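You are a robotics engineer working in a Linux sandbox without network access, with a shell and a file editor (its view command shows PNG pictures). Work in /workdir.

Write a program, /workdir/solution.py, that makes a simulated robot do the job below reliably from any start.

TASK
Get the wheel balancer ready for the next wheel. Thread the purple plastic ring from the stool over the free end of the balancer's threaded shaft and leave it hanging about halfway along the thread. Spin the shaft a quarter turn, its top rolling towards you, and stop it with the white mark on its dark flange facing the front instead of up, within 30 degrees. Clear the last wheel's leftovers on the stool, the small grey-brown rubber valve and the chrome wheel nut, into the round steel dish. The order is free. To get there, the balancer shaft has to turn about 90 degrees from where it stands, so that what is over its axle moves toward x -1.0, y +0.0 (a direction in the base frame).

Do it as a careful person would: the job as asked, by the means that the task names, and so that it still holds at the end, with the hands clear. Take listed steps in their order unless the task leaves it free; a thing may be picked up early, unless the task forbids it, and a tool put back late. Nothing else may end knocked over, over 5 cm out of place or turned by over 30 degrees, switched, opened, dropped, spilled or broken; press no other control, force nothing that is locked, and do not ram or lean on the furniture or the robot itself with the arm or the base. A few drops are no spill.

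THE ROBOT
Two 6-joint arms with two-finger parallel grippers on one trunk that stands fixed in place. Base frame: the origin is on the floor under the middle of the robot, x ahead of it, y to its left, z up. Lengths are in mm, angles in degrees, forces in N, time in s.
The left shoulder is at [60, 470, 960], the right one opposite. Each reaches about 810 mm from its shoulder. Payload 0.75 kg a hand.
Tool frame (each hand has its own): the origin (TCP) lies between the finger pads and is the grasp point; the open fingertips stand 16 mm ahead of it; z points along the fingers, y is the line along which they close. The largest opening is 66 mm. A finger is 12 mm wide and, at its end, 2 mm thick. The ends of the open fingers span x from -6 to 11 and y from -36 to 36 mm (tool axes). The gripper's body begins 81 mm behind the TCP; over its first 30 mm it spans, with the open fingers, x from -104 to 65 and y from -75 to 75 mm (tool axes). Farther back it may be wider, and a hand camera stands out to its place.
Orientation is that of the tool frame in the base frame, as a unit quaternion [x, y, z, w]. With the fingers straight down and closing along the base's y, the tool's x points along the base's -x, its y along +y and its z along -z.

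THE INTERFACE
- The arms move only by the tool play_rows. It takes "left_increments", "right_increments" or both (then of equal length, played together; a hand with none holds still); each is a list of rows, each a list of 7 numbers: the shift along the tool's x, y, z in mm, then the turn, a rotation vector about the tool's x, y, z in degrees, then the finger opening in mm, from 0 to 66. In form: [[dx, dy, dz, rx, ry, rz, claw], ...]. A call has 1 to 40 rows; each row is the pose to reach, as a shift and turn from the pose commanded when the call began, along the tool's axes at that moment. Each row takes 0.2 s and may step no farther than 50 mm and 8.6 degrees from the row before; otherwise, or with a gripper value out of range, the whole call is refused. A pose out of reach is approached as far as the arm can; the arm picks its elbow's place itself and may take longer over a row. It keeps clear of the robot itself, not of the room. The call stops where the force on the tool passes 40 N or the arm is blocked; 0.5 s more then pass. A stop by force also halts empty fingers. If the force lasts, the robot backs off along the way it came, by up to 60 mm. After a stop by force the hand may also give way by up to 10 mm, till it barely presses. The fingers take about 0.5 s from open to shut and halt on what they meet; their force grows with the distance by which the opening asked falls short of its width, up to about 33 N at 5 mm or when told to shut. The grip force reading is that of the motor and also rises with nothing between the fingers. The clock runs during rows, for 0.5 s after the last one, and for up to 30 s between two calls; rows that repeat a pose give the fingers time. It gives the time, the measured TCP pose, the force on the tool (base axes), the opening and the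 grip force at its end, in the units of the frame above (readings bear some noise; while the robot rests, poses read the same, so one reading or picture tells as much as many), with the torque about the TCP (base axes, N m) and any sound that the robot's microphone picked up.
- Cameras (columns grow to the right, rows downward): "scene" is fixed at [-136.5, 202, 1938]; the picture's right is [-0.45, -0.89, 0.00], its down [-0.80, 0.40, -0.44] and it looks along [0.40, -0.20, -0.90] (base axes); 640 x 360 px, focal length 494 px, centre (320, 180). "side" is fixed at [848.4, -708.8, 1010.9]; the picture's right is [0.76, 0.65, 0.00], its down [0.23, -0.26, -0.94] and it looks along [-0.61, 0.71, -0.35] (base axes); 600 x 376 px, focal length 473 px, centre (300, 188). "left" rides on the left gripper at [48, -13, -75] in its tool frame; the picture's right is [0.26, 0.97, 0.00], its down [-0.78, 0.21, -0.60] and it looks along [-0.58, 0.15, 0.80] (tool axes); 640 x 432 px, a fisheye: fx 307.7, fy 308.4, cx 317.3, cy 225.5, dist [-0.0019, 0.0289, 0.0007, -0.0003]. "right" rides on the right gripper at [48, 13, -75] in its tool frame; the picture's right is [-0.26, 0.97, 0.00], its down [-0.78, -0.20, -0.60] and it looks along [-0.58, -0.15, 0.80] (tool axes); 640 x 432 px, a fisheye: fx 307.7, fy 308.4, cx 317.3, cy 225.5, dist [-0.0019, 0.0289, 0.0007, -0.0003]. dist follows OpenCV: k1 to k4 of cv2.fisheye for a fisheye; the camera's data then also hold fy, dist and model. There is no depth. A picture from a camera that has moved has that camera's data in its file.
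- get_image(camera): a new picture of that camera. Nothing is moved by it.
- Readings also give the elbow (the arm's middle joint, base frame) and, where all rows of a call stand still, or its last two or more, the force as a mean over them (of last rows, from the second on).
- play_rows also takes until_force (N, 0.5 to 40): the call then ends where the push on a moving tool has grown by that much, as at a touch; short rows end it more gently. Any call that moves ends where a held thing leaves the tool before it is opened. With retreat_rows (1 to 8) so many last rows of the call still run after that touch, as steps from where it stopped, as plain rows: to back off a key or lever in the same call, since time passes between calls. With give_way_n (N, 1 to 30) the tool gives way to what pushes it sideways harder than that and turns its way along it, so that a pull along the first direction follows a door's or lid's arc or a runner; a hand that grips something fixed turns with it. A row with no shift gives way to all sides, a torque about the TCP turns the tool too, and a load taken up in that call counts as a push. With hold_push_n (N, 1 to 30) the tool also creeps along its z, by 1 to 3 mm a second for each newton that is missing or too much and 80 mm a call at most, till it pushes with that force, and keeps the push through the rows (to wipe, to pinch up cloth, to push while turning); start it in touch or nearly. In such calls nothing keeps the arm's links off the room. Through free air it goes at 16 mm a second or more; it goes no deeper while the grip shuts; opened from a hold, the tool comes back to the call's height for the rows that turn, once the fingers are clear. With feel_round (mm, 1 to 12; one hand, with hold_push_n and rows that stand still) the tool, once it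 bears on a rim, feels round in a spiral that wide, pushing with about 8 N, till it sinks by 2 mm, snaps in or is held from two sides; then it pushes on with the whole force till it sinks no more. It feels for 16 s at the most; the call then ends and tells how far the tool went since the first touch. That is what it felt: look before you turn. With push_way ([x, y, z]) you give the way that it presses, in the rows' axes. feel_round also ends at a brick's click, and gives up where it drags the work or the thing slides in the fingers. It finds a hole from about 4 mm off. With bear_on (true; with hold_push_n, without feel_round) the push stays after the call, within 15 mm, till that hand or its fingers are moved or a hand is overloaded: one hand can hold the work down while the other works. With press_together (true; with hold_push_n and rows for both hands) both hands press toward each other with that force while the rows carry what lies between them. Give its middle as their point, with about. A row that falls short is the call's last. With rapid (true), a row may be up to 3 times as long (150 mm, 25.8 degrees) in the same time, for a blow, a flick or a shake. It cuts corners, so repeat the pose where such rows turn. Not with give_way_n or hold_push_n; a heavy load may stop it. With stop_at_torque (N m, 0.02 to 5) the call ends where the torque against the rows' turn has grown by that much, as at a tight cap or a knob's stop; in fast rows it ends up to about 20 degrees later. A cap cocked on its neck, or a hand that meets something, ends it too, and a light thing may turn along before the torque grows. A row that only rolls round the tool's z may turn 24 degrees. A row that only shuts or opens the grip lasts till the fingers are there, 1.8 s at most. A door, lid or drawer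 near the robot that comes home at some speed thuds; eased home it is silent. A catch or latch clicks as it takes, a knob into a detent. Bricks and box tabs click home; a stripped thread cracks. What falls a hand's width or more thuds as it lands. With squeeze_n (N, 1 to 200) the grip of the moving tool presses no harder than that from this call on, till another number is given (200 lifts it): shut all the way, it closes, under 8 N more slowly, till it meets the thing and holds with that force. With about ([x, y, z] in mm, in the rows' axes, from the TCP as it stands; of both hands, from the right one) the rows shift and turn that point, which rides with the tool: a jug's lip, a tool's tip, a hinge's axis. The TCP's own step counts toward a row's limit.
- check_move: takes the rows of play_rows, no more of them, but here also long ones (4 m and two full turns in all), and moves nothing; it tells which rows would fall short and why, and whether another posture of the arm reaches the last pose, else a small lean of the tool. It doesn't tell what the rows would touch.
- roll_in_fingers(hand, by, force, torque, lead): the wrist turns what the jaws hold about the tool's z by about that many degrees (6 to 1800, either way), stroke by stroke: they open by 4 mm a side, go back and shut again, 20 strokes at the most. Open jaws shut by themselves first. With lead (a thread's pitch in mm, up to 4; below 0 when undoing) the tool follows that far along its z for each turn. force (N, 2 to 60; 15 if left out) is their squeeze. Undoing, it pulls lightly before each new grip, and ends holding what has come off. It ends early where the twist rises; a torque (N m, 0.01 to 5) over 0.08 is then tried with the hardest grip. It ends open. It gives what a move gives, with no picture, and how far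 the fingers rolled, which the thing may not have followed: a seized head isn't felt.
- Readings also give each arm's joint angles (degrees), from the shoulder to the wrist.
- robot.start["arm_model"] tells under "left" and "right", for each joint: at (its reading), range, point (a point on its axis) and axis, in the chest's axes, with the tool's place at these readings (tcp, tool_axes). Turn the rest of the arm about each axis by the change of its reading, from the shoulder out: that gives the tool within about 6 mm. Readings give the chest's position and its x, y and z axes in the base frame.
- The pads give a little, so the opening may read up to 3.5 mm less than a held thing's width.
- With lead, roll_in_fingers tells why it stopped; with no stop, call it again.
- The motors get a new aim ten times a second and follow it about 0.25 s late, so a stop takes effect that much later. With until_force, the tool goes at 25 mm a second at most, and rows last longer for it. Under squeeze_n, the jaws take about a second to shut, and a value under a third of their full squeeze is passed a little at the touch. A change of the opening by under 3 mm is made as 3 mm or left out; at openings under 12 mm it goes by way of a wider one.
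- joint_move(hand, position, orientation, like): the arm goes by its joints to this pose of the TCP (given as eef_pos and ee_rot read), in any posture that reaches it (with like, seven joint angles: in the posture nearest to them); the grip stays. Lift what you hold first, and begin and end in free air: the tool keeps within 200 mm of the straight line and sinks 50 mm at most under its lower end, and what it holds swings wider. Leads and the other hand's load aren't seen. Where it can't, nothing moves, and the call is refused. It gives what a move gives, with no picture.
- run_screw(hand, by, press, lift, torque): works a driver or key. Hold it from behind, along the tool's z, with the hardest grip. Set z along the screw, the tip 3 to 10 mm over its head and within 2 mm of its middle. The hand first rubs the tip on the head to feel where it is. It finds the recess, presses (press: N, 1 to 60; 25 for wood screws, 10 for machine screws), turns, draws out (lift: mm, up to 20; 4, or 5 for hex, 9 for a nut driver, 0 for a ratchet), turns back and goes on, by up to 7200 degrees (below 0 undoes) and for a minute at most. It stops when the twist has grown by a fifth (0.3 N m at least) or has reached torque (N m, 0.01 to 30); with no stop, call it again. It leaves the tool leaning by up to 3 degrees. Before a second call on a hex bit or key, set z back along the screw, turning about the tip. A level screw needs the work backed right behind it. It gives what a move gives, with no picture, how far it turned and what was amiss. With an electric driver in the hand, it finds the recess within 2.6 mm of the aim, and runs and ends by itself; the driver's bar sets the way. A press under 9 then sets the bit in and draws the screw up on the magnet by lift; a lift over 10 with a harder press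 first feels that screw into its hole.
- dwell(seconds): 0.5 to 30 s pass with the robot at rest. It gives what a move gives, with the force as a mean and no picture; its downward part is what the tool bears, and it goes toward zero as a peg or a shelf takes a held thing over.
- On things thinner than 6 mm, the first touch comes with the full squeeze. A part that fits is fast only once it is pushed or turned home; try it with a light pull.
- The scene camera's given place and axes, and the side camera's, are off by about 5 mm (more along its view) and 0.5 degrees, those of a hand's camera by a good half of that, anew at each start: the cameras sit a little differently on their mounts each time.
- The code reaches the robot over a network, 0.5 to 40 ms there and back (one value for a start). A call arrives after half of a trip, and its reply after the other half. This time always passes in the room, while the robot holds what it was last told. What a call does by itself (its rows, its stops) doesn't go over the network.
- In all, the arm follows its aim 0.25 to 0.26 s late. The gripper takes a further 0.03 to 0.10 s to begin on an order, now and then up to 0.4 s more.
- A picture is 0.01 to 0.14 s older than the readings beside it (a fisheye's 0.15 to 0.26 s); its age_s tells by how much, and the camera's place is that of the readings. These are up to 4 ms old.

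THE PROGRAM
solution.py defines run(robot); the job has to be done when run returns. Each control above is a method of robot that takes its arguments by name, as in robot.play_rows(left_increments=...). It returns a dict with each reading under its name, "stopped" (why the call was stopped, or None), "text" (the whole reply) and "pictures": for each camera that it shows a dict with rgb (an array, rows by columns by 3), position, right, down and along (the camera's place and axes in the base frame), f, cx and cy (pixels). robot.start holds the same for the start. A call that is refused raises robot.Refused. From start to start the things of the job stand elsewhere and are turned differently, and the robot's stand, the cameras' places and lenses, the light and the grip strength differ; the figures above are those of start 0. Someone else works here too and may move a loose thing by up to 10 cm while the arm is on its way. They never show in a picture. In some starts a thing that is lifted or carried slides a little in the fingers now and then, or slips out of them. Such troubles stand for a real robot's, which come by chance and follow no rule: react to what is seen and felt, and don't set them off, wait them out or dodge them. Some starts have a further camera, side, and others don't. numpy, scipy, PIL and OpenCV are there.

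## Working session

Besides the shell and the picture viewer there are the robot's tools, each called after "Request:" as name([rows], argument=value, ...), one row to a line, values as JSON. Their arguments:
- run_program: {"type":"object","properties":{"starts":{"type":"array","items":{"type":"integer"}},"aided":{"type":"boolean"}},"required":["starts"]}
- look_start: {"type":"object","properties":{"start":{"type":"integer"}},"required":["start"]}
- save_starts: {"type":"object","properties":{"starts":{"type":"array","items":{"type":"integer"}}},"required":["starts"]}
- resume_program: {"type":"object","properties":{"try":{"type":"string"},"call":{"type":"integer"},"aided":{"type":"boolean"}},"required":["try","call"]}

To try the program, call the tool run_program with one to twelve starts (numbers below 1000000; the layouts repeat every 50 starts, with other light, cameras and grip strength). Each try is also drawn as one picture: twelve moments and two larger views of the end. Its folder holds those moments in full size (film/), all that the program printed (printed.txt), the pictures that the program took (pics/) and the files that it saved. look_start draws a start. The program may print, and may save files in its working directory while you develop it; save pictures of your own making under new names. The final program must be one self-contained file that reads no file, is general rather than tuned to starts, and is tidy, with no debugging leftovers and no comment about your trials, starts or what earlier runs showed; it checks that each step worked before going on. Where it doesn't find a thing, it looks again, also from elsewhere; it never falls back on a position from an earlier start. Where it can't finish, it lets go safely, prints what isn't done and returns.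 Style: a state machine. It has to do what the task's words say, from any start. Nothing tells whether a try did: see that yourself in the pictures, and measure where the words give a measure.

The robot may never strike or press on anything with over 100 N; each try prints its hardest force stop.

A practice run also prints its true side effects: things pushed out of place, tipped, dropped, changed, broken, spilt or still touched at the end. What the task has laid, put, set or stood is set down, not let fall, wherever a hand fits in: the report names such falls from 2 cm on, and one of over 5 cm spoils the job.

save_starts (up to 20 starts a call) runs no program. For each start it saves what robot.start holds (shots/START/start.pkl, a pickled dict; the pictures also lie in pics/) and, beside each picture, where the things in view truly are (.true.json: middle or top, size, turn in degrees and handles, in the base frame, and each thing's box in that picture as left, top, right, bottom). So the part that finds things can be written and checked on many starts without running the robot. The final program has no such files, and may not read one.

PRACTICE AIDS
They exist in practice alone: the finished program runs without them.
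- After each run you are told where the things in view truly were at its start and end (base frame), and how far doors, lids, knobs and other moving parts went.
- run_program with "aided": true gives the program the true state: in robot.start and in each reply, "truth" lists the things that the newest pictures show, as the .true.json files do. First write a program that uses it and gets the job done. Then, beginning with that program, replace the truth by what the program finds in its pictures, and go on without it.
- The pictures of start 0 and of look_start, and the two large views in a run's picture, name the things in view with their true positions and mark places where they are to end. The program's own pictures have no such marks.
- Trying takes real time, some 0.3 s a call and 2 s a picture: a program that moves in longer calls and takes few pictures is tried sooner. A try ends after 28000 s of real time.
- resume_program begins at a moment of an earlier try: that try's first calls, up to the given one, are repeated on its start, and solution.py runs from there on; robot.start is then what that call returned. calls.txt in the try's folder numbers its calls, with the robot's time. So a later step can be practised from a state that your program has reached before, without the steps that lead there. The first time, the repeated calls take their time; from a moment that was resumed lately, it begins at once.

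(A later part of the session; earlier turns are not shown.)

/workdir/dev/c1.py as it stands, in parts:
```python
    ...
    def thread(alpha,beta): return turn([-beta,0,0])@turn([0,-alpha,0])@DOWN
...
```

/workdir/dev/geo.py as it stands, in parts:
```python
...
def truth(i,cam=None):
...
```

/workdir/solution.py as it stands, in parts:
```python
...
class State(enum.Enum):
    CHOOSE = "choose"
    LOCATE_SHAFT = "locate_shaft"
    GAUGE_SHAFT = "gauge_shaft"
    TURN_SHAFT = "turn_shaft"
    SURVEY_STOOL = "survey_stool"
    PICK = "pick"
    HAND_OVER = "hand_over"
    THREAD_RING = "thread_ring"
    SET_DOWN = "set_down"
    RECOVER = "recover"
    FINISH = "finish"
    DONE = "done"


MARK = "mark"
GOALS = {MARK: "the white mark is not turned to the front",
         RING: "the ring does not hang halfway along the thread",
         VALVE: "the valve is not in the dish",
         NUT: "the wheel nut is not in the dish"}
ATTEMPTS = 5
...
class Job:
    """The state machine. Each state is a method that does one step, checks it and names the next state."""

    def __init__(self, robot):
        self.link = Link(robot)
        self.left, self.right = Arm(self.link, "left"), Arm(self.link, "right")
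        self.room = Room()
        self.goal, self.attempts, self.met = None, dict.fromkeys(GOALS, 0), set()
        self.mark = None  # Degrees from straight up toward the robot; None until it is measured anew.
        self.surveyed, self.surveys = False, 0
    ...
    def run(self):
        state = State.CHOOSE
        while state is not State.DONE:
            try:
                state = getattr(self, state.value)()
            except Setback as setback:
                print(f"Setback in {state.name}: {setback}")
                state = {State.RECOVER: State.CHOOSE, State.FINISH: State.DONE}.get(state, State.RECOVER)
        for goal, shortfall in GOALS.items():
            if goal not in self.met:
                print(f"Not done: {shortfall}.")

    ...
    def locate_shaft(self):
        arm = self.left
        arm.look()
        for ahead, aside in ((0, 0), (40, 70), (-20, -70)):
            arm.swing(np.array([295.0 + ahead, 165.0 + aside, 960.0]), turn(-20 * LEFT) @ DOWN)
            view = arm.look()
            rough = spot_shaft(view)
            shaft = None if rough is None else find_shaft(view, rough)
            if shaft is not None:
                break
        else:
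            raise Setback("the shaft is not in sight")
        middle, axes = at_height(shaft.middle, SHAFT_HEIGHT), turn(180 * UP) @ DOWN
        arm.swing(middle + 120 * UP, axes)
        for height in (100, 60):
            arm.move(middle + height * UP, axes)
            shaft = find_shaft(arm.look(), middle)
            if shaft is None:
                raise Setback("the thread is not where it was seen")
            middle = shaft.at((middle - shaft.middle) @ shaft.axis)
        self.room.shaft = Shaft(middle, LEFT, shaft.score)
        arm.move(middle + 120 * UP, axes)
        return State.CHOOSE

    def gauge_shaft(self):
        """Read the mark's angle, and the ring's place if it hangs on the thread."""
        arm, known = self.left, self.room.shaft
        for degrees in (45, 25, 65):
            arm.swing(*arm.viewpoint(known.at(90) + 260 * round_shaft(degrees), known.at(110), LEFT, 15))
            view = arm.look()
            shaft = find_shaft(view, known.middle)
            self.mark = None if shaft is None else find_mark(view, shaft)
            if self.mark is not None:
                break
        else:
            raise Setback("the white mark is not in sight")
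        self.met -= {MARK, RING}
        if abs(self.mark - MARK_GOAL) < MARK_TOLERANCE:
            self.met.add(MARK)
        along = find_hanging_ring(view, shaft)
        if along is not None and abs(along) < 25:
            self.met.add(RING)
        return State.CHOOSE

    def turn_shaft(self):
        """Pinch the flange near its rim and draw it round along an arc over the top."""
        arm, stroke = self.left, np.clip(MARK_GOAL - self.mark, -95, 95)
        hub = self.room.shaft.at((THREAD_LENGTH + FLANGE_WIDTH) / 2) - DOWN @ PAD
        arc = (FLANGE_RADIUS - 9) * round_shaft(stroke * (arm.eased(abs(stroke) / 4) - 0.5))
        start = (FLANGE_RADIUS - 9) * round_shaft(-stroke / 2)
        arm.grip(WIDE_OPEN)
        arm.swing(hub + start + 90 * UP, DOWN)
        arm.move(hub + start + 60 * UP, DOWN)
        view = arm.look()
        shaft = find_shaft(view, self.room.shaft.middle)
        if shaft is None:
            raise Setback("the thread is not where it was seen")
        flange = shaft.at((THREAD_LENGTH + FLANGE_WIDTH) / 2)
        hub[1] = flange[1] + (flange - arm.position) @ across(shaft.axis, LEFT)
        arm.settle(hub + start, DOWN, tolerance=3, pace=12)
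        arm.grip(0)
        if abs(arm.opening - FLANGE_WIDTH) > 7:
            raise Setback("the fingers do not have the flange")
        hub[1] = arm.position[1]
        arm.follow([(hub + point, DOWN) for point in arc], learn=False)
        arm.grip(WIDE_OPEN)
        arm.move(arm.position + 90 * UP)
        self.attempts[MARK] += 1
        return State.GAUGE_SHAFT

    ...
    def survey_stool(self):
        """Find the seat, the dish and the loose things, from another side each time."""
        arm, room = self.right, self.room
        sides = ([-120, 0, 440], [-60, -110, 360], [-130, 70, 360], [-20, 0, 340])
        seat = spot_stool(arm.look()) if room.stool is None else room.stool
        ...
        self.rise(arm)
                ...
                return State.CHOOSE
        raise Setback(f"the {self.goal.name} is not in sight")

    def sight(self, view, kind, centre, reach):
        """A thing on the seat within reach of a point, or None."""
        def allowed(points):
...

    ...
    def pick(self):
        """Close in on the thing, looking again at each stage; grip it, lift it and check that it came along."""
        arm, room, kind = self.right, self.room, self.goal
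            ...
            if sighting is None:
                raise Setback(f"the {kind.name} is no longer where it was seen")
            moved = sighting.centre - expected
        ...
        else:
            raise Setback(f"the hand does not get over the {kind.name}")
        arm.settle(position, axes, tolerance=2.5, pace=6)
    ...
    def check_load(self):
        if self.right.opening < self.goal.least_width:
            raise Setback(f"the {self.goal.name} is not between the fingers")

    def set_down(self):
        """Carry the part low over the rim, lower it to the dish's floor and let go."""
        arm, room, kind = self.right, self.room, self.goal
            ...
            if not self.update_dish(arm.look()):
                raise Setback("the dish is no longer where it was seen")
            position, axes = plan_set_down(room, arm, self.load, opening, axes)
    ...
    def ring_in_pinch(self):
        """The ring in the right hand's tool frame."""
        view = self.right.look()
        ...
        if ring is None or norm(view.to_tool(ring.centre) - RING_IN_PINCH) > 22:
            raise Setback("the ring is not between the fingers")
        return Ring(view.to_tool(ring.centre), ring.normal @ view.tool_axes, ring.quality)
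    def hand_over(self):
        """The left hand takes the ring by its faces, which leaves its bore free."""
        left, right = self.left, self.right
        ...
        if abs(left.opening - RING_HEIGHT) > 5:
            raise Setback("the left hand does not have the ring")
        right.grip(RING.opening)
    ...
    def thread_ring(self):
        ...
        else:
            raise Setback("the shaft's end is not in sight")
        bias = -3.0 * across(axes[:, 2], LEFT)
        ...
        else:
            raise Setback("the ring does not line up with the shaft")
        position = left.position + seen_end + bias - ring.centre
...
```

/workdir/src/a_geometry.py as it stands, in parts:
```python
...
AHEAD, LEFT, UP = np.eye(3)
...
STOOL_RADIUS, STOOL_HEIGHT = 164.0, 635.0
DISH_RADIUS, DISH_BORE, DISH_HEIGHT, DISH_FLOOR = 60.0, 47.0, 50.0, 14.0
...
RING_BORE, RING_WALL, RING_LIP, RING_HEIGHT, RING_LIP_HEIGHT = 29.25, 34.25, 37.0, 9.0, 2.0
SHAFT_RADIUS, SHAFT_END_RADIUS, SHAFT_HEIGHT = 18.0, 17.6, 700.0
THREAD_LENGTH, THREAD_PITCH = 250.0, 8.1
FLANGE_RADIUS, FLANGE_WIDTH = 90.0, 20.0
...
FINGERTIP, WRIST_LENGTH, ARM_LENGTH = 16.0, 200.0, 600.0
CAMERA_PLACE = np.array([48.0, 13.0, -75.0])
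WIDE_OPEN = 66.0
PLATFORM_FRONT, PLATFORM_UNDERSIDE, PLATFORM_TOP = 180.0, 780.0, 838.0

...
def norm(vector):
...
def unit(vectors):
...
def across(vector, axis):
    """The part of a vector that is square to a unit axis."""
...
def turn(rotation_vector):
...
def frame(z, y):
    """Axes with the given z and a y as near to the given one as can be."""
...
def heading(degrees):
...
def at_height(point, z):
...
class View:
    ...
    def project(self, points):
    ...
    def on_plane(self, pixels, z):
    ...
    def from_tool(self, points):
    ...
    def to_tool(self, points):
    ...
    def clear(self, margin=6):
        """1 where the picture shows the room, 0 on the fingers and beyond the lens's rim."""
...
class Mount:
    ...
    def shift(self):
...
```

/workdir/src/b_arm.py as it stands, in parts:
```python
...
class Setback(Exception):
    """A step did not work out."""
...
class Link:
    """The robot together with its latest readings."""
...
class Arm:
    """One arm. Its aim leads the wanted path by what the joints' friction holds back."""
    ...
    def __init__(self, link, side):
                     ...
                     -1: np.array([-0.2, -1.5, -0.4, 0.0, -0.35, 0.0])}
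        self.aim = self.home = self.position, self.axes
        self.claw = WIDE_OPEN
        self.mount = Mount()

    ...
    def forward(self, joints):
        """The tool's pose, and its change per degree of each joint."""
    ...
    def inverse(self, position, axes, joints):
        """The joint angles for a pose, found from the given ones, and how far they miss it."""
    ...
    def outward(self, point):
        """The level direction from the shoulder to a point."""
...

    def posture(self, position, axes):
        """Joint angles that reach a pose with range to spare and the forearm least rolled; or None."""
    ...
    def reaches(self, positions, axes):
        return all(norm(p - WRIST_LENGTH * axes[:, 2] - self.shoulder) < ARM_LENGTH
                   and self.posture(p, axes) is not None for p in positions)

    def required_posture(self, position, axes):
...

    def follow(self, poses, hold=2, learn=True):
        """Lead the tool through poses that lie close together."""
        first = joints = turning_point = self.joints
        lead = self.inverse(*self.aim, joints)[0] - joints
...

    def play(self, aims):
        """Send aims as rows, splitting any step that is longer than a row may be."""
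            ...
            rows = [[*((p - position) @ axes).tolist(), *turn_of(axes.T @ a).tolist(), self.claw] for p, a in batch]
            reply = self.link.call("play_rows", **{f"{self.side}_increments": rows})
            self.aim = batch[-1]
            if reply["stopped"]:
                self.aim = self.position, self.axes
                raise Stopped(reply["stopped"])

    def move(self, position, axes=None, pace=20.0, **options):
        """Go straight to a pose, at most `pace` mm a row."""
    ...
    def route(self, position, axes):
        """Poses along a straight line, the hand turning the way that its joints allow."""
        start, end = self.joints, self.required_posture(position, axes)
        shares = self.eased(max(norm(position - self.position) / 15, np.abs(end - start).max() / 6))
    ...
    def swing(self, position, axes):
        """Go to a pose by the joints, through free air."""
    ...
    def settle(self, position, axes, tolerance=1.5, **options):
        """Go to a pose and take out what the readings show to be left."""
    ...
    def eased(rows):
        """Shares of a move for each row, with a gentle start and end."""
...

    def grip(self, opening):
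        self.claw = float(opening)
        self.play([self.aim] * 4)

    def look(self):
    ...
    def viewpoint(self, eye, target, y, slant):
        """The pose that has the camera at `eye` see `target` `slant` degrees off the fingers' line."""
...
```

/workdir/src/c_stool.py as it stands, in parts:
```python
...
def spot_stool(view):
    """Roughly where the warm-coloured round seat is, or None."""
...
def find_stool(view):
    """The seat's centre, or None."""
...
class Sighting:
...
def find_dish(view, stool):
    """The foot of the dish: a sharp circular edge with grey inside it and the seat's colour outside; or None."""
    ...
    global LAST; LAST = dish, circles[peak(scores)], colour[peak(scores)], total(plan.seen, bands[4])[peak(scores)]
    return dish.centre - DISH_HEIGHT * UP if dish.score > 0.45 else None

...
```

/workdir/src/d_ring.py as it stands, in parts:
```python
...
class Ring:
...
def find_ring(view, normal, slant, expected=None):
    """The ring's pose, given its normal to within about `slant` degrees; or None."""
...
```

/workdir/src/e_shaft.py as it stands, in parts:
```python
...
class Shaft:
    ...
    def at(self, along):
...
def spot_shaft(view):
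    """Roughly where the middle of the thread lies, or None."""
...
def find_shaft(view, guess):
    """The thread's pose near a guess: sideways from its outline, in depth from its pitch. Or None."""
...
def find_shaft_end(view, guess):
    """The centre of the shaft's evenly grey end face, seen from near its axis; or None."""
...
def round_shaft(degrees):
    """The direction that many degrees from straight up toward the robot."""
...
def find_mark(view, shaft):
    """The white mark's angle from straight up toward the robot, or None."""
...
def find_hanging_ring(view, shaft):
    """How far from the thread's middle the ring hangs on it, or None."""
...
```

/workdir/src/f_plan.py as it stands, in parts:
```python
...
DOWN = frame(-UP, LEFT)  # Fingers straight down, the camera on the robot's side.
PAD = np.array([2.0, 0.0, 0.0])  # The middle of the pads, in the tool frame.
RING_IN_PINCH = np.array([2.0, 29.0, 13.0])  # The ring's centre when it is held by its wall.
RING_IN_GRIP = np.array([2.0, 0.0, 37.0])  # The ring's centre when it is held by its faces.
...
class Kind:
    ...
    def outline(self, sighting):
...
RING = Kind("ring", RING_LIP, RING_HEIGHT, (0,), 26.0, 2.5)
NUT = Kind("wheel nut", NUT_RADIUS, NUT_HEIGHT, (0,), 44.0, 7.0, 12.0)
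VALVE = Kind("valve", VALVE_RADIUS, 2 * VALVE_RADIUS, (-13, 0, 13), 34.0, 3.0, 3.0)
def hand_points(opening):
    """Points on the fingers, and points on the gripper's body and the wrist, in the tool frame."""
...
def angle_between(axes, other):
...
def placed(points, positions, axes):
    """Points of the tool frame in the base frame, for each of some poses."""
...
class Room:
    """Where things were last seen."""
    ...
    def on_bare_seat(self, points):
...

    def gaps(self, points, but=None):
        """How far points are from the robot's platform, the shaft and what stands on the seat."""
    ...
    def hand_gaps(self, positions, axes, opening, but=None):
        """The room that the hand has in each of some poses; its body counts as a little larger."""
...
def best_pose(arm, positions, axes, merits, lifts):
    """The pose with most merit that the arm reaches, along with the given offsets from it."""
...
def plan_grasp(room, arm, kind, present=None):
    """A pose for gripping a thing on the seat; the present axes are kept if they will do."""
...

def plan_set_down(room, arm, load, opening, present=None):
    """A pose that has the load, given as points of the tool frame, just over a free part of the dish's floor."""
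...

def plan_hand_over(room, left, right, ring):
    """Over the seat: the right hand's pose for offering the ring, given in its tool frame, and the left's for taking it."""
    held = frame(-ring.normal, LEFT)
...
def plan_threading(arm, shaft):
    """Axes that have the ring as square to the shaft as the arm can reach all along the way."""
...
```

```bash
cd /workdir && python3 - <<'E'
import re
def sub(f,a,b,n=1):
    s=open(f).read(); assert s.count(a)>=1,(f,a); open(f,'w').write(s.replace(a,b)) 
f='src/b_arm.py'; s=open(f).read()
a=s.index('    def posture(self'); b=s.index('    def follow(self')
s=s[:a]+'''    def postures(self, position, axes):
        """The joint angles that reach a pose with range to spare; first those with the wrist bent forward."""
        wrist = position - WRIST_LENGTH * axes[:, 2]
        if norm(wrist - self.shoulder) > ARM_LENGTH:
            return []
        bearing = np.cross(self.outward(self.model_tool), self.outward(wrist)) @ self.model_axes[0]
        for bend in (50, -40):
            joints = np.array([self.model_joints[0] + np.degrees(np.arcsin(bearing)), 40, 90, 0, bend, 0.0])
            _, reached, jacobian = self.forward(joints)
            roll = np.degrees(np.arctan2(axes[:, 1] @ -reached[:, 0], axes[:, 1] @ reached[:, 1]))
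            joints[5] = np.clip(roll * np.sign(jacobian[3:, 5] @ reached[:, 2]), -170, 170)
            joints, miss = self.inverse(position, axes, joints)
            if miss < 1:
                twin = (joints * [1, 1, 1, 1, -1, 1] + [180, 180, 180, 0, 180, 0]) % 360 - 180
                lower, upper = self.lower + [5, 4, 42, 50, 5, 15], self.upper - [5, 4, 15, 50, 5, 15]
                return sorted((j for j in (joints, twin) if np.all((j > lower) & (j < upper))), key=lambda j: -j[4])
        return []

    def reaches(self, positions, axes):
        """Whether the hand can work at all these places, its wrist well bent."""
        return all(any(joints[4] > 10 for joints in self.postures(p, axes)) for p in positions)

    def posture(self, position, axes):
        for joints in self.postures(position, axes):
            return joints
        raise Setback(f"the {self.side} arm cannot reach {position.round()}")

'''+s[b:]
s=s.replace('self.required_posture(','self.posture(')
s=s.replace("first = joints = turning_point = self.joints","joints = turning_point = self.joints")
s=s.replace("    def play(self, aims):","    def play(self, aims, **options):").replace('''**{f"{self.side}_increments": rows})''','''**{f"{self.side}_increments": rows}, **options)''')
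s=s.replace('''    def grip(self, opening):
        self.claw = float(opening)
        self.play([self.aim] * 4)
''','''    def grip(self, opening, squeeze=FULL_SQUEEZE):
        self.claw = float(opening)
        self.play([self.aim] * (4 if squeeze == FULL_SQUEEZE else 9), squeeze_n=squeeze)
''')
s=s.replace('''        self.aim = self.home = self.position, self.axes
        self.claw = WIDE_OPEN
''','''        self.aim = self.position, self.axes
        self.claw = WIDE_OPEN
        self.load = None  # Points round what the hand holds, in its tool frame.
''')
open(f,'w').write(s)
sub('src/a_geometry.py','WIDE_OPEN = 66.0\n','WIDE_OPEN, FULL_SQUEEZE = 66.0, 200.0\n')
sub('src/a_geometry.py','18.0, 17.6, 700.0','18.0, 16.8, 700.0')
s=open('src/c_stool.py').read()
s=re.sub(r'    global LAST;.*\n','',s).replace('dish.score > 0.45','dish.score > 0.55'); open('src/c_stool.py','w').write(s)

f='src/f_plan.py'; s=open(f).read()
a=s.index('def plan_set_down'); b=s.index('def plan_hand_over')
s=s[:a]+'''def carrying_axes(arm, place, axes):
    """The given axes turned about the vertical, as they are or leaning along the arm."""
    tilts = [turn(lean * np.cross(arm.outward(place), UP)) for lean in (0, -10, 10, 20, 30)]
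    return [tilt @ turn(yaw * UP) @ axes for tilt in tilts for yaw in np.arange(0, 360, 20.0)]


def plan_set_down(room, arm, spots, options, opening):
    """The pose, with one of some axes, that has the hand's load just over the freest of some spots."""
    upright = options[0][2]
    axes, spots = (np.array(column) for column in zip(*itertools.product(options, spots)))
    positions = spots - axes @ arm.load.mean(axis=0)
    hanging = placed(np.vstack([arm.load, hand_points(opening)[0]]), positions, axes)
    positions[:, 2] += spots[:, 2] + 2 - hanging[..., 2].min(axis=1)
    gaps = np.min([room.hand_gaps(positions + lift * UP, axes, opening) for lift in (0, 55)]
                  + [room.gaps(placed(arm.load, positions, axes)).min(axis=1)], axis=0)
    tilt = np.degrees(np.arccos(np.clip(axes[:, 2] @ upright, -1, 1)))
    merits = np.where(gaps > -6, 2 * np.minimum(gaps, 4) + np.minimum(gaps, 12), -np.inf)
    merits -= 0.3 * tilt + 0.04 * angle_between(axes, arm.axes)
    merits -= (0.1 if len(options) == 1 else 0.02) * np.linalg.norm(positions - arm.position, axis=1)
    return best_pose(arm, positions, axes, merits, np.tile([0 * UP, 75 * UP], (len(axes), 1, 1)))


'''+s[b:]
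s=s.replace('''    def gaps(self, points, but=None):''','''    def dish_spots(self):
        radii = (14, 20, 26) if self.in_dish else (17,)
        return np.vstack([self.dish + DISH_FLOOR * UP + radius * heading(np.arange(0, 360, 30.0)) for radius in radii])

    def seat_spots(self):
        spots = np.vstack([self.stool + radius * heading(np.arange(0, 360, 30.0)) for radius in (40, 90)])
        return spots[self.on_bare_seat(spots)]

    def gaps(self, points, but=None):''')
s=s.replace('''    """Over the seat: the right hand's pose for offering the ring, given in its tool frame, and the left's for taking it."""''','''    """Poses over the seat for the right hand, which offers the ring it holds, and for the left, which takes it."""''')
open(f,'w').write(s)
E
cat > src/g_job.py <<'E'
# ---------------------------------------------------------------- the job

class State(enum.Enum):
    CHOOSE = "choose"
    LOCATE_SHAFT = "locate_shaft"
    GAUGE_SHAFT = "gauge_shaft"
    TURN_SHAFT = "turn_shaft"
    SURVEY_STOOL = "survey_stool"
    PICK = "pick"
    SET_DOWN = "set_down"
    HAND_OVER = "hand_over"
    LINE_UP = "line_up"
    THREAD_RING = "thread_ring"
    SLIDE_RING = "slide_ring"
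    RECOVER = "recover"
    FINISH = "finish"
    DONE = "done"


MARK = "mark"
GOALS = {MARK: "the white mark is not turned to the front",
         RING: "the ring does not hang halfway along the thread",
         VALVE: "the valve is not in the dish",
         NUT: "the wheel nut is not in the dish"}
ROUNDS_PER_GOAL = 14
MARK_GOAL, MARK_TOLERANCE, RING_TOLERANCE = 90.0, 12.0, 20.0
FLANGE_SQUEEZE = 15.0
TRAVEL_HEIGHT = STOOL_HEIGHT + 170
PARKING = {"left": np.array([310.0, 200.0, 960.0]), "right": np.array([380.0, -390.0, 960.0])}


class Job:
    """The state machine. Each state is a method that does one step, checks it and names the next state."""

    def __init__(self, robot):
        self.link = Link(robot)
        self.left, self.right = Arm(self.link, "left"), Arm(self.link, "right")
        self.room = Room()
        self.goal, self.met, self.rounds = None, set(), dict.fromkeys(GOALS, 0)
        self.gauged = self.surveyed = False  # Whether what was seen of the shaft, and of the stool, still holds.
        self.surveys = 0
        self.mark = None  # Degrees from straight up toward the robot.
        self.ring_along = None  # From the thread's middle, if the ring hangs on it.

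    def run(self):
        state = State.CHOOSE
        while state is not State.DONE:
            try:
                state = getattr(self, state.value)()
            except Setback as setback:
                print(f"Setback in {state.name}: {setback}")
                state = {State.RECOVER: State.CHOOSE, State.FINISH: State.DONE}.get(state, State.RECOVER)
        for goal, shortfall in GOALS.items():
            if goal not in self.met:
                print(f"Not done: {shortfall}.")

    # ------------------------------------------------------------ steering

    def choose(self):
        pending = [goal for goal in GOALS if goal not in self.met and self.rounds[goal] < ROUNDS_PER_GOAL]
        if not pending:
            return State.FINISH
        self.goal = pending[0]
        self.rounds[self.goal] += 1
        if self.right.load is not None or (self.left.load is not None and self.goal is not RING):
            return State.RECOVER
        if self.left.load is not None:
            return State.LINE_UP
        if self.goal in (MARK, RING) and not self.gauged:
            return State.LOCATE_SHAFT if self.room.shaft is None else State.GAUGE_SHAFT
        if self.goal is MARK:
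            return State.TURN_SHAFT
        if self.goal is RING and self.ring_along is not None:
            return State.SLIDE_RING
        return State.PICK if self.surveyed else State.SURVEY_STOOL

    def recover(self):
        """Get both hands clear. The left keeps the ring for another go; any other load goes back on the seat."""
        left, right = self.left, self.right
        self.surveyed = False
        if left.load is None:
            self.park(left)
        elif left.opening < RING_HEIGHT - 5:
            left.load = None
            self.park(left)
        else:
            left.move(left.position + [0, -20, 0] if left.position[2] < TRAVEL_HEIGHT - 40 else left.position)
        if right.load is not None:
            self.put_back(right, right.axes)
        self.park(right)
        if left.load is not None and self.goal is not RING:
            self.put_back(left, turn(-50 * AHEAD) @ DOWN)
            self.park(left)
        return State.CHOOSE

    def finish(self):
        if self.left.load is not None or self.right.load is not None:
            self.goal = None
            self.recover()
        self.park(self.left)
        self.park(self.right)
        return State.DONE

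    def put_back(self, arm, axes):
        room, opening = self.room, arm.opening + 20
        position, axes = plan_set_down(room, arm, room.seat_spots(), carrying_axes(arm, room.stool, axes), opening)
        arm.move(at_height(arm.position, max(arm.position[2], position[2] + DISH_HEIGHT + 14)))
        arm.follow(arm.route(position + (DISH_HEIGHT + 14) * UP, axes))
        arm.settle(position, axes, tolerance=3, pace=8)
        arm.grip(opening)
        arm.load = None

    def rise(self, arm):
        """Back the empty hand out along its fingers, then take it up to where it can swing freely."""
        if arm.claw == 0:
            arm.grip(min(arm.opening + 14, WIDE_OPEN))
        if arm.position[2] < TRAVEL_HEIGHT - 15:
            arm.move(arm.position - 25 * arm.axes[:, 2], hold=0, learn=False)
            arm.move(at_height(arm.position, max(arm.position[2], TRAVEL_HEIGHT)), hold=1)

    def park(self, arm):
        if norm(arm.position - PARKING[arm.side]) > 30:
            self.rise(arm)
            arm.swing(PARKING[arm.side], DOWN)

    # ------------------------------------------------------------ the shaft

    def locate_shaft(self):
        arm = self.left
        arm.look()
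        for ahead, aside in ((0, 0), (40, 70), (-20, -70)):
            arm.swing(np.array([295.0 + ahead, 165.0 + aside, 960.0]), turn(-20 * LEFT) @ DOWN)
            view = arm.look()
            rough = spot_shaft(view)
            shaft = None if rough is None else find_shaft(view, rough)
            if shaft is not None:
                break
        else:
            raise Setback("the shaft is not in sight")
        middle, axes = at_height(shaft.middle, SHAFT_HEIGHT), turn(180 * UP) @ DOWN
        arm.swing(middle + 120 * UP, axes)
        for height in (100, 60):
            arm.move(middle + height * UP, axes)
            shaft = find_shaft(arm.look(), middle)
            if shaft is None:
                raise Setback("the thread is not where it was seen")
            middle = shaft.at((middle - shaft.middle) @ shaft.axis)
        self.room.shaft = Shaft(middle, LEFT, shaft.score)
        arm.move(middle + 120 * UP, axes)
        return State.GAUGE_SHAFT

    def gauge_shaft(self):
        """Read the mark's angle, and the ring's place if it hangs on the thread."""
        arm, known = self.left, self.room.shaft
        arm.grip(WIDE_OPEN)
        for degrees in (45, 25, 65):
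            arm.swing(*arm.viewpoint(known.at(90) + 260 * round_shaft(degrees), known.at(110), LEFT, 15))
            view = arm.look()
            shaft = find_shaft(view, known.middle)
            self.mark = None if shaft is None else find_mark(view, shaft)
            if self.mark is not None:
                break
        else:
            raise Setback("the white mark is not in sight")
        self.gauged, self.ring_along = True, find_hanging_ring(view, shaft)
        self.met -= {MARK, RING}
        if abs(self.mark - MARK_GOAL) < MARK_TOLERANCE:
            self.met.add(MARK)
        if self.ring_along is not None and abs(self.ring_along) < RING_TOLERANCE:
            self.met.add(RING)
        return State.CHOOSE

    def turn_shaft(self):
        """Pinch the flange lightly near its rim and draw it round along an arc over the top."""
        arm, stroke = self.left, np.clip(MARK_GOAL - self.mark, -95, 95)
        self.gauged = False
        hub = self.room.shaft.at((THREAD_LENGTH + FLANGE_WIDTH) / 2) - DOWN @ PAD
        start = (FLANGE_RADIUS - 9) * round_shaft(-stroke / 2)
        arc = (FLANGE_RADIUS - 9) * round_shaft(stroke * (arm.eased(abs(stroke) / 4) - 0.5))
        arm.swing(hub + [-30, 0, 165], DOWN)
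        arm.move(hub + [-30, 0, 135], DOWN)
        shaft = find_shaft(arm.look(), self.room.shaft.middle)
        if shaft is None:
            raise Setback("the thread is not where it was seen")
        flange = shaft.at((THREAD_LENGTH + FLANGE_WIDTH) / 2)
        hub[1] = flange[1] + (flange - arm.position) @ across(shaft.axis, LEFT)
        arm.move(at_height(hub + start, hub[2] + 125), DOWN, hold=0, learn=False)
        arm.settle(hub + start, DOWN, tolerance=3, pace=12)
        arm.grip(0, FLANGE_SQUEEZE)
        if abs(arm.opening - FLANGE_WIDTH) > 7:
            raise Setback("the fingers do not have the flange")
        hub[1] = arm.position[1]
        arm.follow([(hub + point, DOWN) for point in arc], learn=False)
        arm.grip(WIDE_OPEN)
        arm.move(arm.position + 90 * UP)
        return State.GAUGE_SHAFT

    # ------------------------------------------------------------ the stool

    def survey_stool(self):
        """Find the seat, the dish and the loose things, from another side each time."""
        arm, room = self.right, self.room
        sides = ([-120, 0, 440], [-60, -110, 360], [-130, 70, 360], [-20, 0, 340])
        self.rise(arm)
        arm.grip(WIDE_OPEN)
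        seat = spot_stool(arm.look()) if room.stool is None else room.stool
        if seat is None:
            seat = np.array([430.0, -260.0, STOOL_HEIGHT])
        for _ in range(len(sides) + 1):
            arm.swing(*arm.viewpoint(seat + sides[self.surveys % len(sides)], seat, LEFT, 22))
            view = arm.look()
            found = find_stool(view)
            if found is not None and norm(found - seat) > 70:
                seat = found
                continue
            dish = None if found is None else find_dish(view, found)
            if dish is not None:
                self.note_seat(view, found, dish)
                if self.goal in self.met or self.goal in room.on_seat:
                    self.surveyed = True
                    return State.CHOOSE
            self.surveys += 1
        raise Setback(f"the {self.goal.name} is not in sight")

    def note_seat(self, view, stool, dish):
        """A part that was let go in the dish counts as cleared while it is not seen on the seat."""
        room = self.room
        if room.dish is not None:
            room.shift(dish - room.dish)
        room.stool, room.dish = stool, dish
        sightings = {kind: self.sight(view, kind, stool, STOOL_RADIUS + 10) for kind in (RING, VALVE, NUT)}
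        room.on_seat = {kind: sighting for kind, sighting in sightings.items() if sighting is not None}
        self.met = (self.met | set(room.in_dish)) - set(room.on_seat)

    def sight(self, view, kind, centre, reach):
        """A thing on the seat within reach of a point, or None."""
        def allowed(points):
            return self.room.on_bare_seat(points) & (np.linalg.norm((points - centre)[..., :2], axis=-1) < reach)

        if kind is RING:
            ring = find_ring(view, UP, 6, centre + RING_HEIGHT / 2 * UP)
            if ring is None or abs(ring.centre[2] - centre[2]) > 0.15 * norm(ring.centre - view.position):
                return None
            sighting = Sighting(ring.centre - RING_HEIGHT / 2 * UP, ring.quality)
            if norm(ring.centre - view.position) > 200:
                sighting.centre = view.on_plane(view.project(sighting.centre), centre[2])
            return sighting if allowed(sighting.centre) else None
        finder, least = (find_valve, 0.25) if kind is VALVE else (find_standing_nut, 0.35 if reach > 100 else 0.55)
        sighting = finder(view, centre, reach, allowed)
        return sighting if sighting.score > least else None

    def update_dish(self, view):
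        dish = find_dish(view, self.room.stool)
        if dish is not None:
            self.room.shift(dish - self.room.dish, dish_only=True)
        return dish is not None

    def pick(self):
        """Close in on the thing, looking again at each stage; grip it, lift it and check that it came along."""
        arm, room, kind = self.right, self.room, self.goal
        far, near = 80.0, kind.height + 14 - kind.tip_height
        self.surveyed = False
        position, axes = plan_grasp(room, arm, kind)
        self.rise(arm)
        arm.grip(kind.opening)
        arm.swing(at_height(position - far * axes[:, 2], TRAVEL_HEIGHT), axes)
        stand_off = far
        for _ in range(8):
            arm.follow(arm.route(position - stand_off * axes[:, 2], axes))
            view, expected = arm.look(), room.on_seat[kind].centre
            sighting = self.sight(view, kind, expected, 75)
            if sighting is None:
                raise Setback(f"the {kind.name} is no longer where it was seen")
            moved = sighting.centre - expected
            room.shift(moved if norm(moved) < 35 else moved * UP)
            room.on_seat[kind] = sighting
            if stand_off == far:
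                self.update_dish(view)
            present, (position, axes) = axes, plan_grasp(room, arm, kind, axes)
            aside, twist = norm(across(position - arm.position, axes[:, 2])), angle_between(axes, present)
            if stand_off == near and aside < 5 and twist < 8:
                break
            if stand_off == near and (aside > 20 or twist > 25):
                arm.move(arm.position - (far - near) * present[:, 2])
            stand_off = near if aside < 20 and twist < 25 else far
        else:
            raise Setback(f"the hand does not get over the {kind.name}")
        arm.settle(position, axes, tolerance=2.5, pace=6)
        arm.grip(0)
        arm.load = (kind.outline(room.on_seat.pop(kind)) - position) @ axes
        self.check_part()
        arm.move(at_height(arm.position, position[2] + DISH_HEIGHT + 16), pace=12)
        self.check_part()
        return State.HAND_OVER if kind is RING else State.SET_DOWN

    def check_part(self):
        if self.right.opening < self.goal.least_width:
            self.right.load = None
            raise Setback(f"the {self.goal.name} is not between the fingers")

    def set_down(self):
        """Carry the part low over the rim, lower it to the dish's floor and let go."""
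        arm, room, kind = self.right, self.room, self.goal
        opening = arm.opening + 12
        position, axes = plan_set_down(room, arm, room.dish_spots(), carrying_axes(arm, room.dish, arm.axes), opening)
        for _ in range(4):
            arm.follow(arm.route(position + (DISH_HEIGHT - DISH_FLOOR + 14) * UP, axes))
            self.check_part()
            if not self.update_dish(arm.look()):
                raise Setback("the dish is no longer where it was seen")
            position, axes = plan_set_down(room, arm, room.dish_spots(), [axes], opening)
            if norm(across(position - arm.position, UP)) < 6:
                break
        else:
            raise Setback("the hand does not get over the dish")
        arm.settle(position, axes, tolerance=3, pace=8)
        self.check_part()
        arm.grip(opening)
        centre, arm.load = position + axes @ arm.load.mean(axis=0), None
        room.in_dish[kind] = Sighting(at_height(centre, room.dish[2] + DISH_FLOOR), 1.0, unit(across(axes[:, 0], UP)))
        arm.move(arm.position + 75 * UP, pace=12)
        return State.SURVEY_STOOL

    # ------------------------------------------------------------ the ring

    def ring_in_pinch(self):
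        """The ring in the right hand's tool frame."""
        view = self.right.look()
        ring = find_ring(view, -view.tool_axes[:, 2], 25, view.from_tool(RING_IN_PINCH))
        if ring is None or norm(view.to_tool(ring.centre) - RING_IN_PINCH) > 22:
            self.right.load = None
            raise Setback("the ring is not between the fingers")
        return Ring(view.to_tool(ring.centre), ring.normal @ view.tool_axes, ring.quality)

    def hand_over(self):
        """The left hand takes the ring by its faces, which leaves its bore free."""
        left, right = self.left, self.right
        giving, (position, axes) = plan_hand_over(self.room, left, right, self.ring_in_pinch())
        right.follow(right.route(*giving))
        held = self.ring_in_pinch()
        centre = right.position + right.axes @ held.centre
        left.grip(50)
        left.swing(position - 70 * axes[:, 2], axes)
        stand_off = 50.0
        for _ in range(8):
            left.move(centre - axes @ RING_IN_GRIP - stand_off * axes[:, 2], axes, pace=12)
            view = left.look()
            ring = find_ring(view, right.axes @ held.normal, 10, centre)
            if ring is None or norm(ring.centre - centre) > 35:
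                self.ring_in_pinch()
                raise Setback("the left hand does not see the ring")
            centre = ring.centre
            miss = view.to_tool(centre) - RING_IN_GRIP
            if stand_off == 0 and np.all(np.abs(miss) < [3, 4, 2]):
                break
            stand_off = 22.0 if stand_off > 22 else 0.0
        left.grip(0)
        if abs(left.opening - RING_HEIGHT) > 5:
            raise Setback("the left hand does not have the ring")
        right.grip(RING.opening)
        left.load, right.load = RING_IN_GRIP + RING_LIP * heading(np.arange(0, 360, 45.0))[:, [0, 2, 1]], None
        right.move(right.position - 60 * right.axes[:, 2])
        return State.LINE_UP

    def line_up(self):
        """The left hand brings the ring in front of the shaft's end while the right camera looks through it."""
        left, right, shaft = self.left, self.right, self.room.shaft
        axes = plan_threading(left, shaft)
        end = shaft.at(-THREAD_LENGTH / 2)
        self.gauged = False
        left.follow(left.route(end + [0, -50, 100] - axes @ RING_IN_GRIP, axes))
        right.grip(WIDE_OPEN)
        for eye in ([-50, -220, 48], [-20, -240, 60], [-70, -200, 60]):
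            right.swing(*right.viewpoint(end + eye, end, -AHEAD, 18))
            seen_end = find_shaft_end(right.look(), end)
            if seen_end is not None:
                break
        else:
            raise Setback("the shaft's end is not in sight")
        target = seen_end - 3.0 * across(axes[:, 2], LEFT)
        gap = 50.0
        position = end - gap * LEFT - axes @ RING_IN_GRIP
        for _ in range(8):
            left.move(position, axes, pace=12)
            ring = find_ring(right.look(), -axes[:, 1], 15, target - gap * LEFT)
            if ring is None or left.opening < RING_HEIGHT - 5:
                raise Setback("the ring is not seen in the left hand")
            aside = norm(across(target - ring.centre, LEFT))
            if gap == 12 and aside < 2.5:
                break
            if aside < 8 or gap > 26:
                gap = 26.0 if gap > 26 else 12.0
            position = left.position + target - gap * LEFT - ring.centre
        else:
            raise Setback("the ring does not line up with the shaft")
        if norm(across(left.position + axes @ RING_IN_GRIP - end, LEFT)) > 35:
            raise Setback("the two cameras disagree on where the shaft's end is")
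        self.entry = left.position + target - ring.centre, axes
        return State.THREAD_RING

    def thread_ring(self):
        """Ease the ring over the end, carry it to the thread's middle, lower it and let go."""
        arm, (entry, axes) = self.left, self.entry
        arm.move(entry + 25 * LEFT, axes, pace=6)
        if (arm.position - entry) @ LEFT < 14 or arm.opening < RING_HEIGHT - 5:
            raise Setback("the ring does not go over the shaft's end")
        middle = entry + THREAD_LENGTH / 2 * LEFT
        try:
            arm.move(middle, axes, pace=10)
            arm.move(middle - 5 * UP, axes)
        finally:
            arm.load = None
        arm.grip(36)
        arm.move(arm.position - 90 * axes[:, 2])
        return State.GAUGE_SHAFT

    def slide_ring(self):
        """Straddle the thread beyond the ring with open fingers and push the ring to the middle."""
        arm, shaft, axes = self.left, self.room.shaft, turn(90 * UP) @ DOWN
        self.gauged = False
        self.park(self.right)
        side = np.sign(self.ring_along)
        start = shaft.at(min(self.ring_along + side * 28, THREAD_LENGTH / 2 - 16))
        arm.grip(56)
        arm.swing(start + 120 * UP, axes)
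        arm.move(start + 60 * UP, axes)
        arm.settle(start + 4 * UP, axes, tolerance=3, pace=10)
        arm.move(shaft.at(side * 8) + 4 * UP, axes, pace=8)
        arm.move(shaft.at(side * 25) + 4 * UP, axes, hold=0, learn=False)
        arm.move(arm.position + 110 * UP)
        return State.GAUGE_SHAFT


def run(robot):
    Job(robot).run()
E
cat dev/geo.py | head -30; python3 -c "
import sys; sys.path.insert(0,'dev'); import geo; print(geo.truth(0))"
```

```text
import numpy as np, json, glob, pickle, cv2
from scipy.spatial.transform import Rotation as Rot
class Cam:
    def __init__(s,d):
        s.p=np.array(d['position'],float)
        R=np.array([d['right'],d['down'],d['along']],float).T
        u,_,vt=np.linalg.svd(R); s.R=u@vt
        s.f=d['f']; s.fy=d.get('fy',d['f']); s.cx=d['cx']; s.cy=d['cy']
        s.k=np.array(d['dist']) if d.get('model')=='fisheye' else None
        s.rgb=d.get('rgb')
    def projc(s,X):
        X=np.asarray(X,float)
        if s.k is None:
            return np.stack([s.cx+s.f*X[...,0]/X[...,2],s.cy+s.fy*X[...,1]/X[...,2]],-1)
        r=np.hypot(X[...,0],X[...,1])+1e-9
        t=np.arctan2(r,X[...,2]); t2=t*t
        td=t*(1+t2*(s.k[0]+t2*(s.k[1]+t2*(s.k[2]+t2*s.k[3]))))
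        return np.stack([s.cx+s.f*td*X[...,0]/r,s.cy+s.fy*td*X[...,1]/r],-1)
    def proj(s,P): return s.projc((np.asarray(P,float)-s.p)@s.R)
    def rayc(s,uv):
        uv=np.asarray(uv,float); x=(uv[...,0]-s.cx)/s.f; y=(uv[...,1]-s.cy)/s.fy
        if s.k is None:
            d=np.stack([x,y,np.ones_like(x)],-1); return d/np.linalg.norm(d,axis=-1,keepdims=True)
        td=np.hypot(x,y)+1e-12; t=td.copy()
        for _ in range(8):
            t2=t*t; t=td/(1+t2*(s.k[0]+t2*(s.k[1]+t2*(s.k[2]+t2*s.k[3]))))
        return np.stack([np.sin(t)*x/td,np.sin(t)*y/td,np.cos(t)],-1)
    def ray(s,uv): return s.rayc(uv)@s.R.T
    def onz(s,uv,z):
        d=s.ray(uv); return s.p+d*((z-s.p[2])/d[...,2])[...,None]
{'purple hub ring': {'name': 'purple hub ring', 'centre': [322.0, -241.0, 640.0], 'size': [71.0, 62.0, 9.0], 'yaw': 135.0, 'tilt': 0, 'foot_top_z': [635.0, 644.0], 'box': [67, -10, 134, 63]}, 'balancer shaft thread': {'name': 'balancer shaft thread', 'top': [420.0, 90.0, 718.0], 'size': [20.0, 240.0], 'yaw': 0.0}, 'balancer shaft': {'name': 'balancer shaft', 'centre': [420.0, 234.0, 700.0], 'moves': 'turns', 'axis': [0.0, -1.0, 0.0], 'pivot': [420.0, 260.0, 700.0], 'now': 0.0, 'shut_open': [0.0, 360.0], 'box': [215, 90, 518, 228]}, 'perished snap-in valve': {'name': 'perished snap-in valve', 'centre': [495.0, -376.0, 644.0], 'size': [18.0, 44.0, 18.0], 'yaw': -169.0, 'tilt': 0, 'foot_top_z': [635.0, 653.0], 'box': [27, 130, 49, 146]}, 'top dish': {'name': 'top dish', 'top': [472.0, -252.0, 649.0], 'size': [74.0, 74.0], 'yaw': -7.0}, 'chrome wheel nut': {'name': 'chrome wheel nut', 'centre': [447.0, -377.0, 650.0], 'size': [22.0, 19.0, 30.0], 'yaw': -44.0, 'tilt': 0, 'foot_top_z': [635.0, 665.0], 'box': [21, 101, 44, 121]}, 'steel parts dish': {'name': 'steel parts dish', 'centre':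 [472.0, -252.0, 660.0], 'size': [120.0, 117.0, 50.0], 'yaw': -7.0, 'tilt': 0, 'foot_top_z': [635.0, 685.0], 'box': [42, 85, 128, 172]}, 'balancer hood': {'name': 'balancer hood', 'centre': [716.0, 201.0, 844.0], 'handles': [[454.0, 150.0, 1185.0]], 'moves': 'turns', 'axis': [0.0, 1.0, 0.0], 'pivot': [420.0, 360.0, 700.0], 'now': 72.0, 'shut_open': [0.0, 72.0], 'box': [118, 92, 676, 512]}}
```

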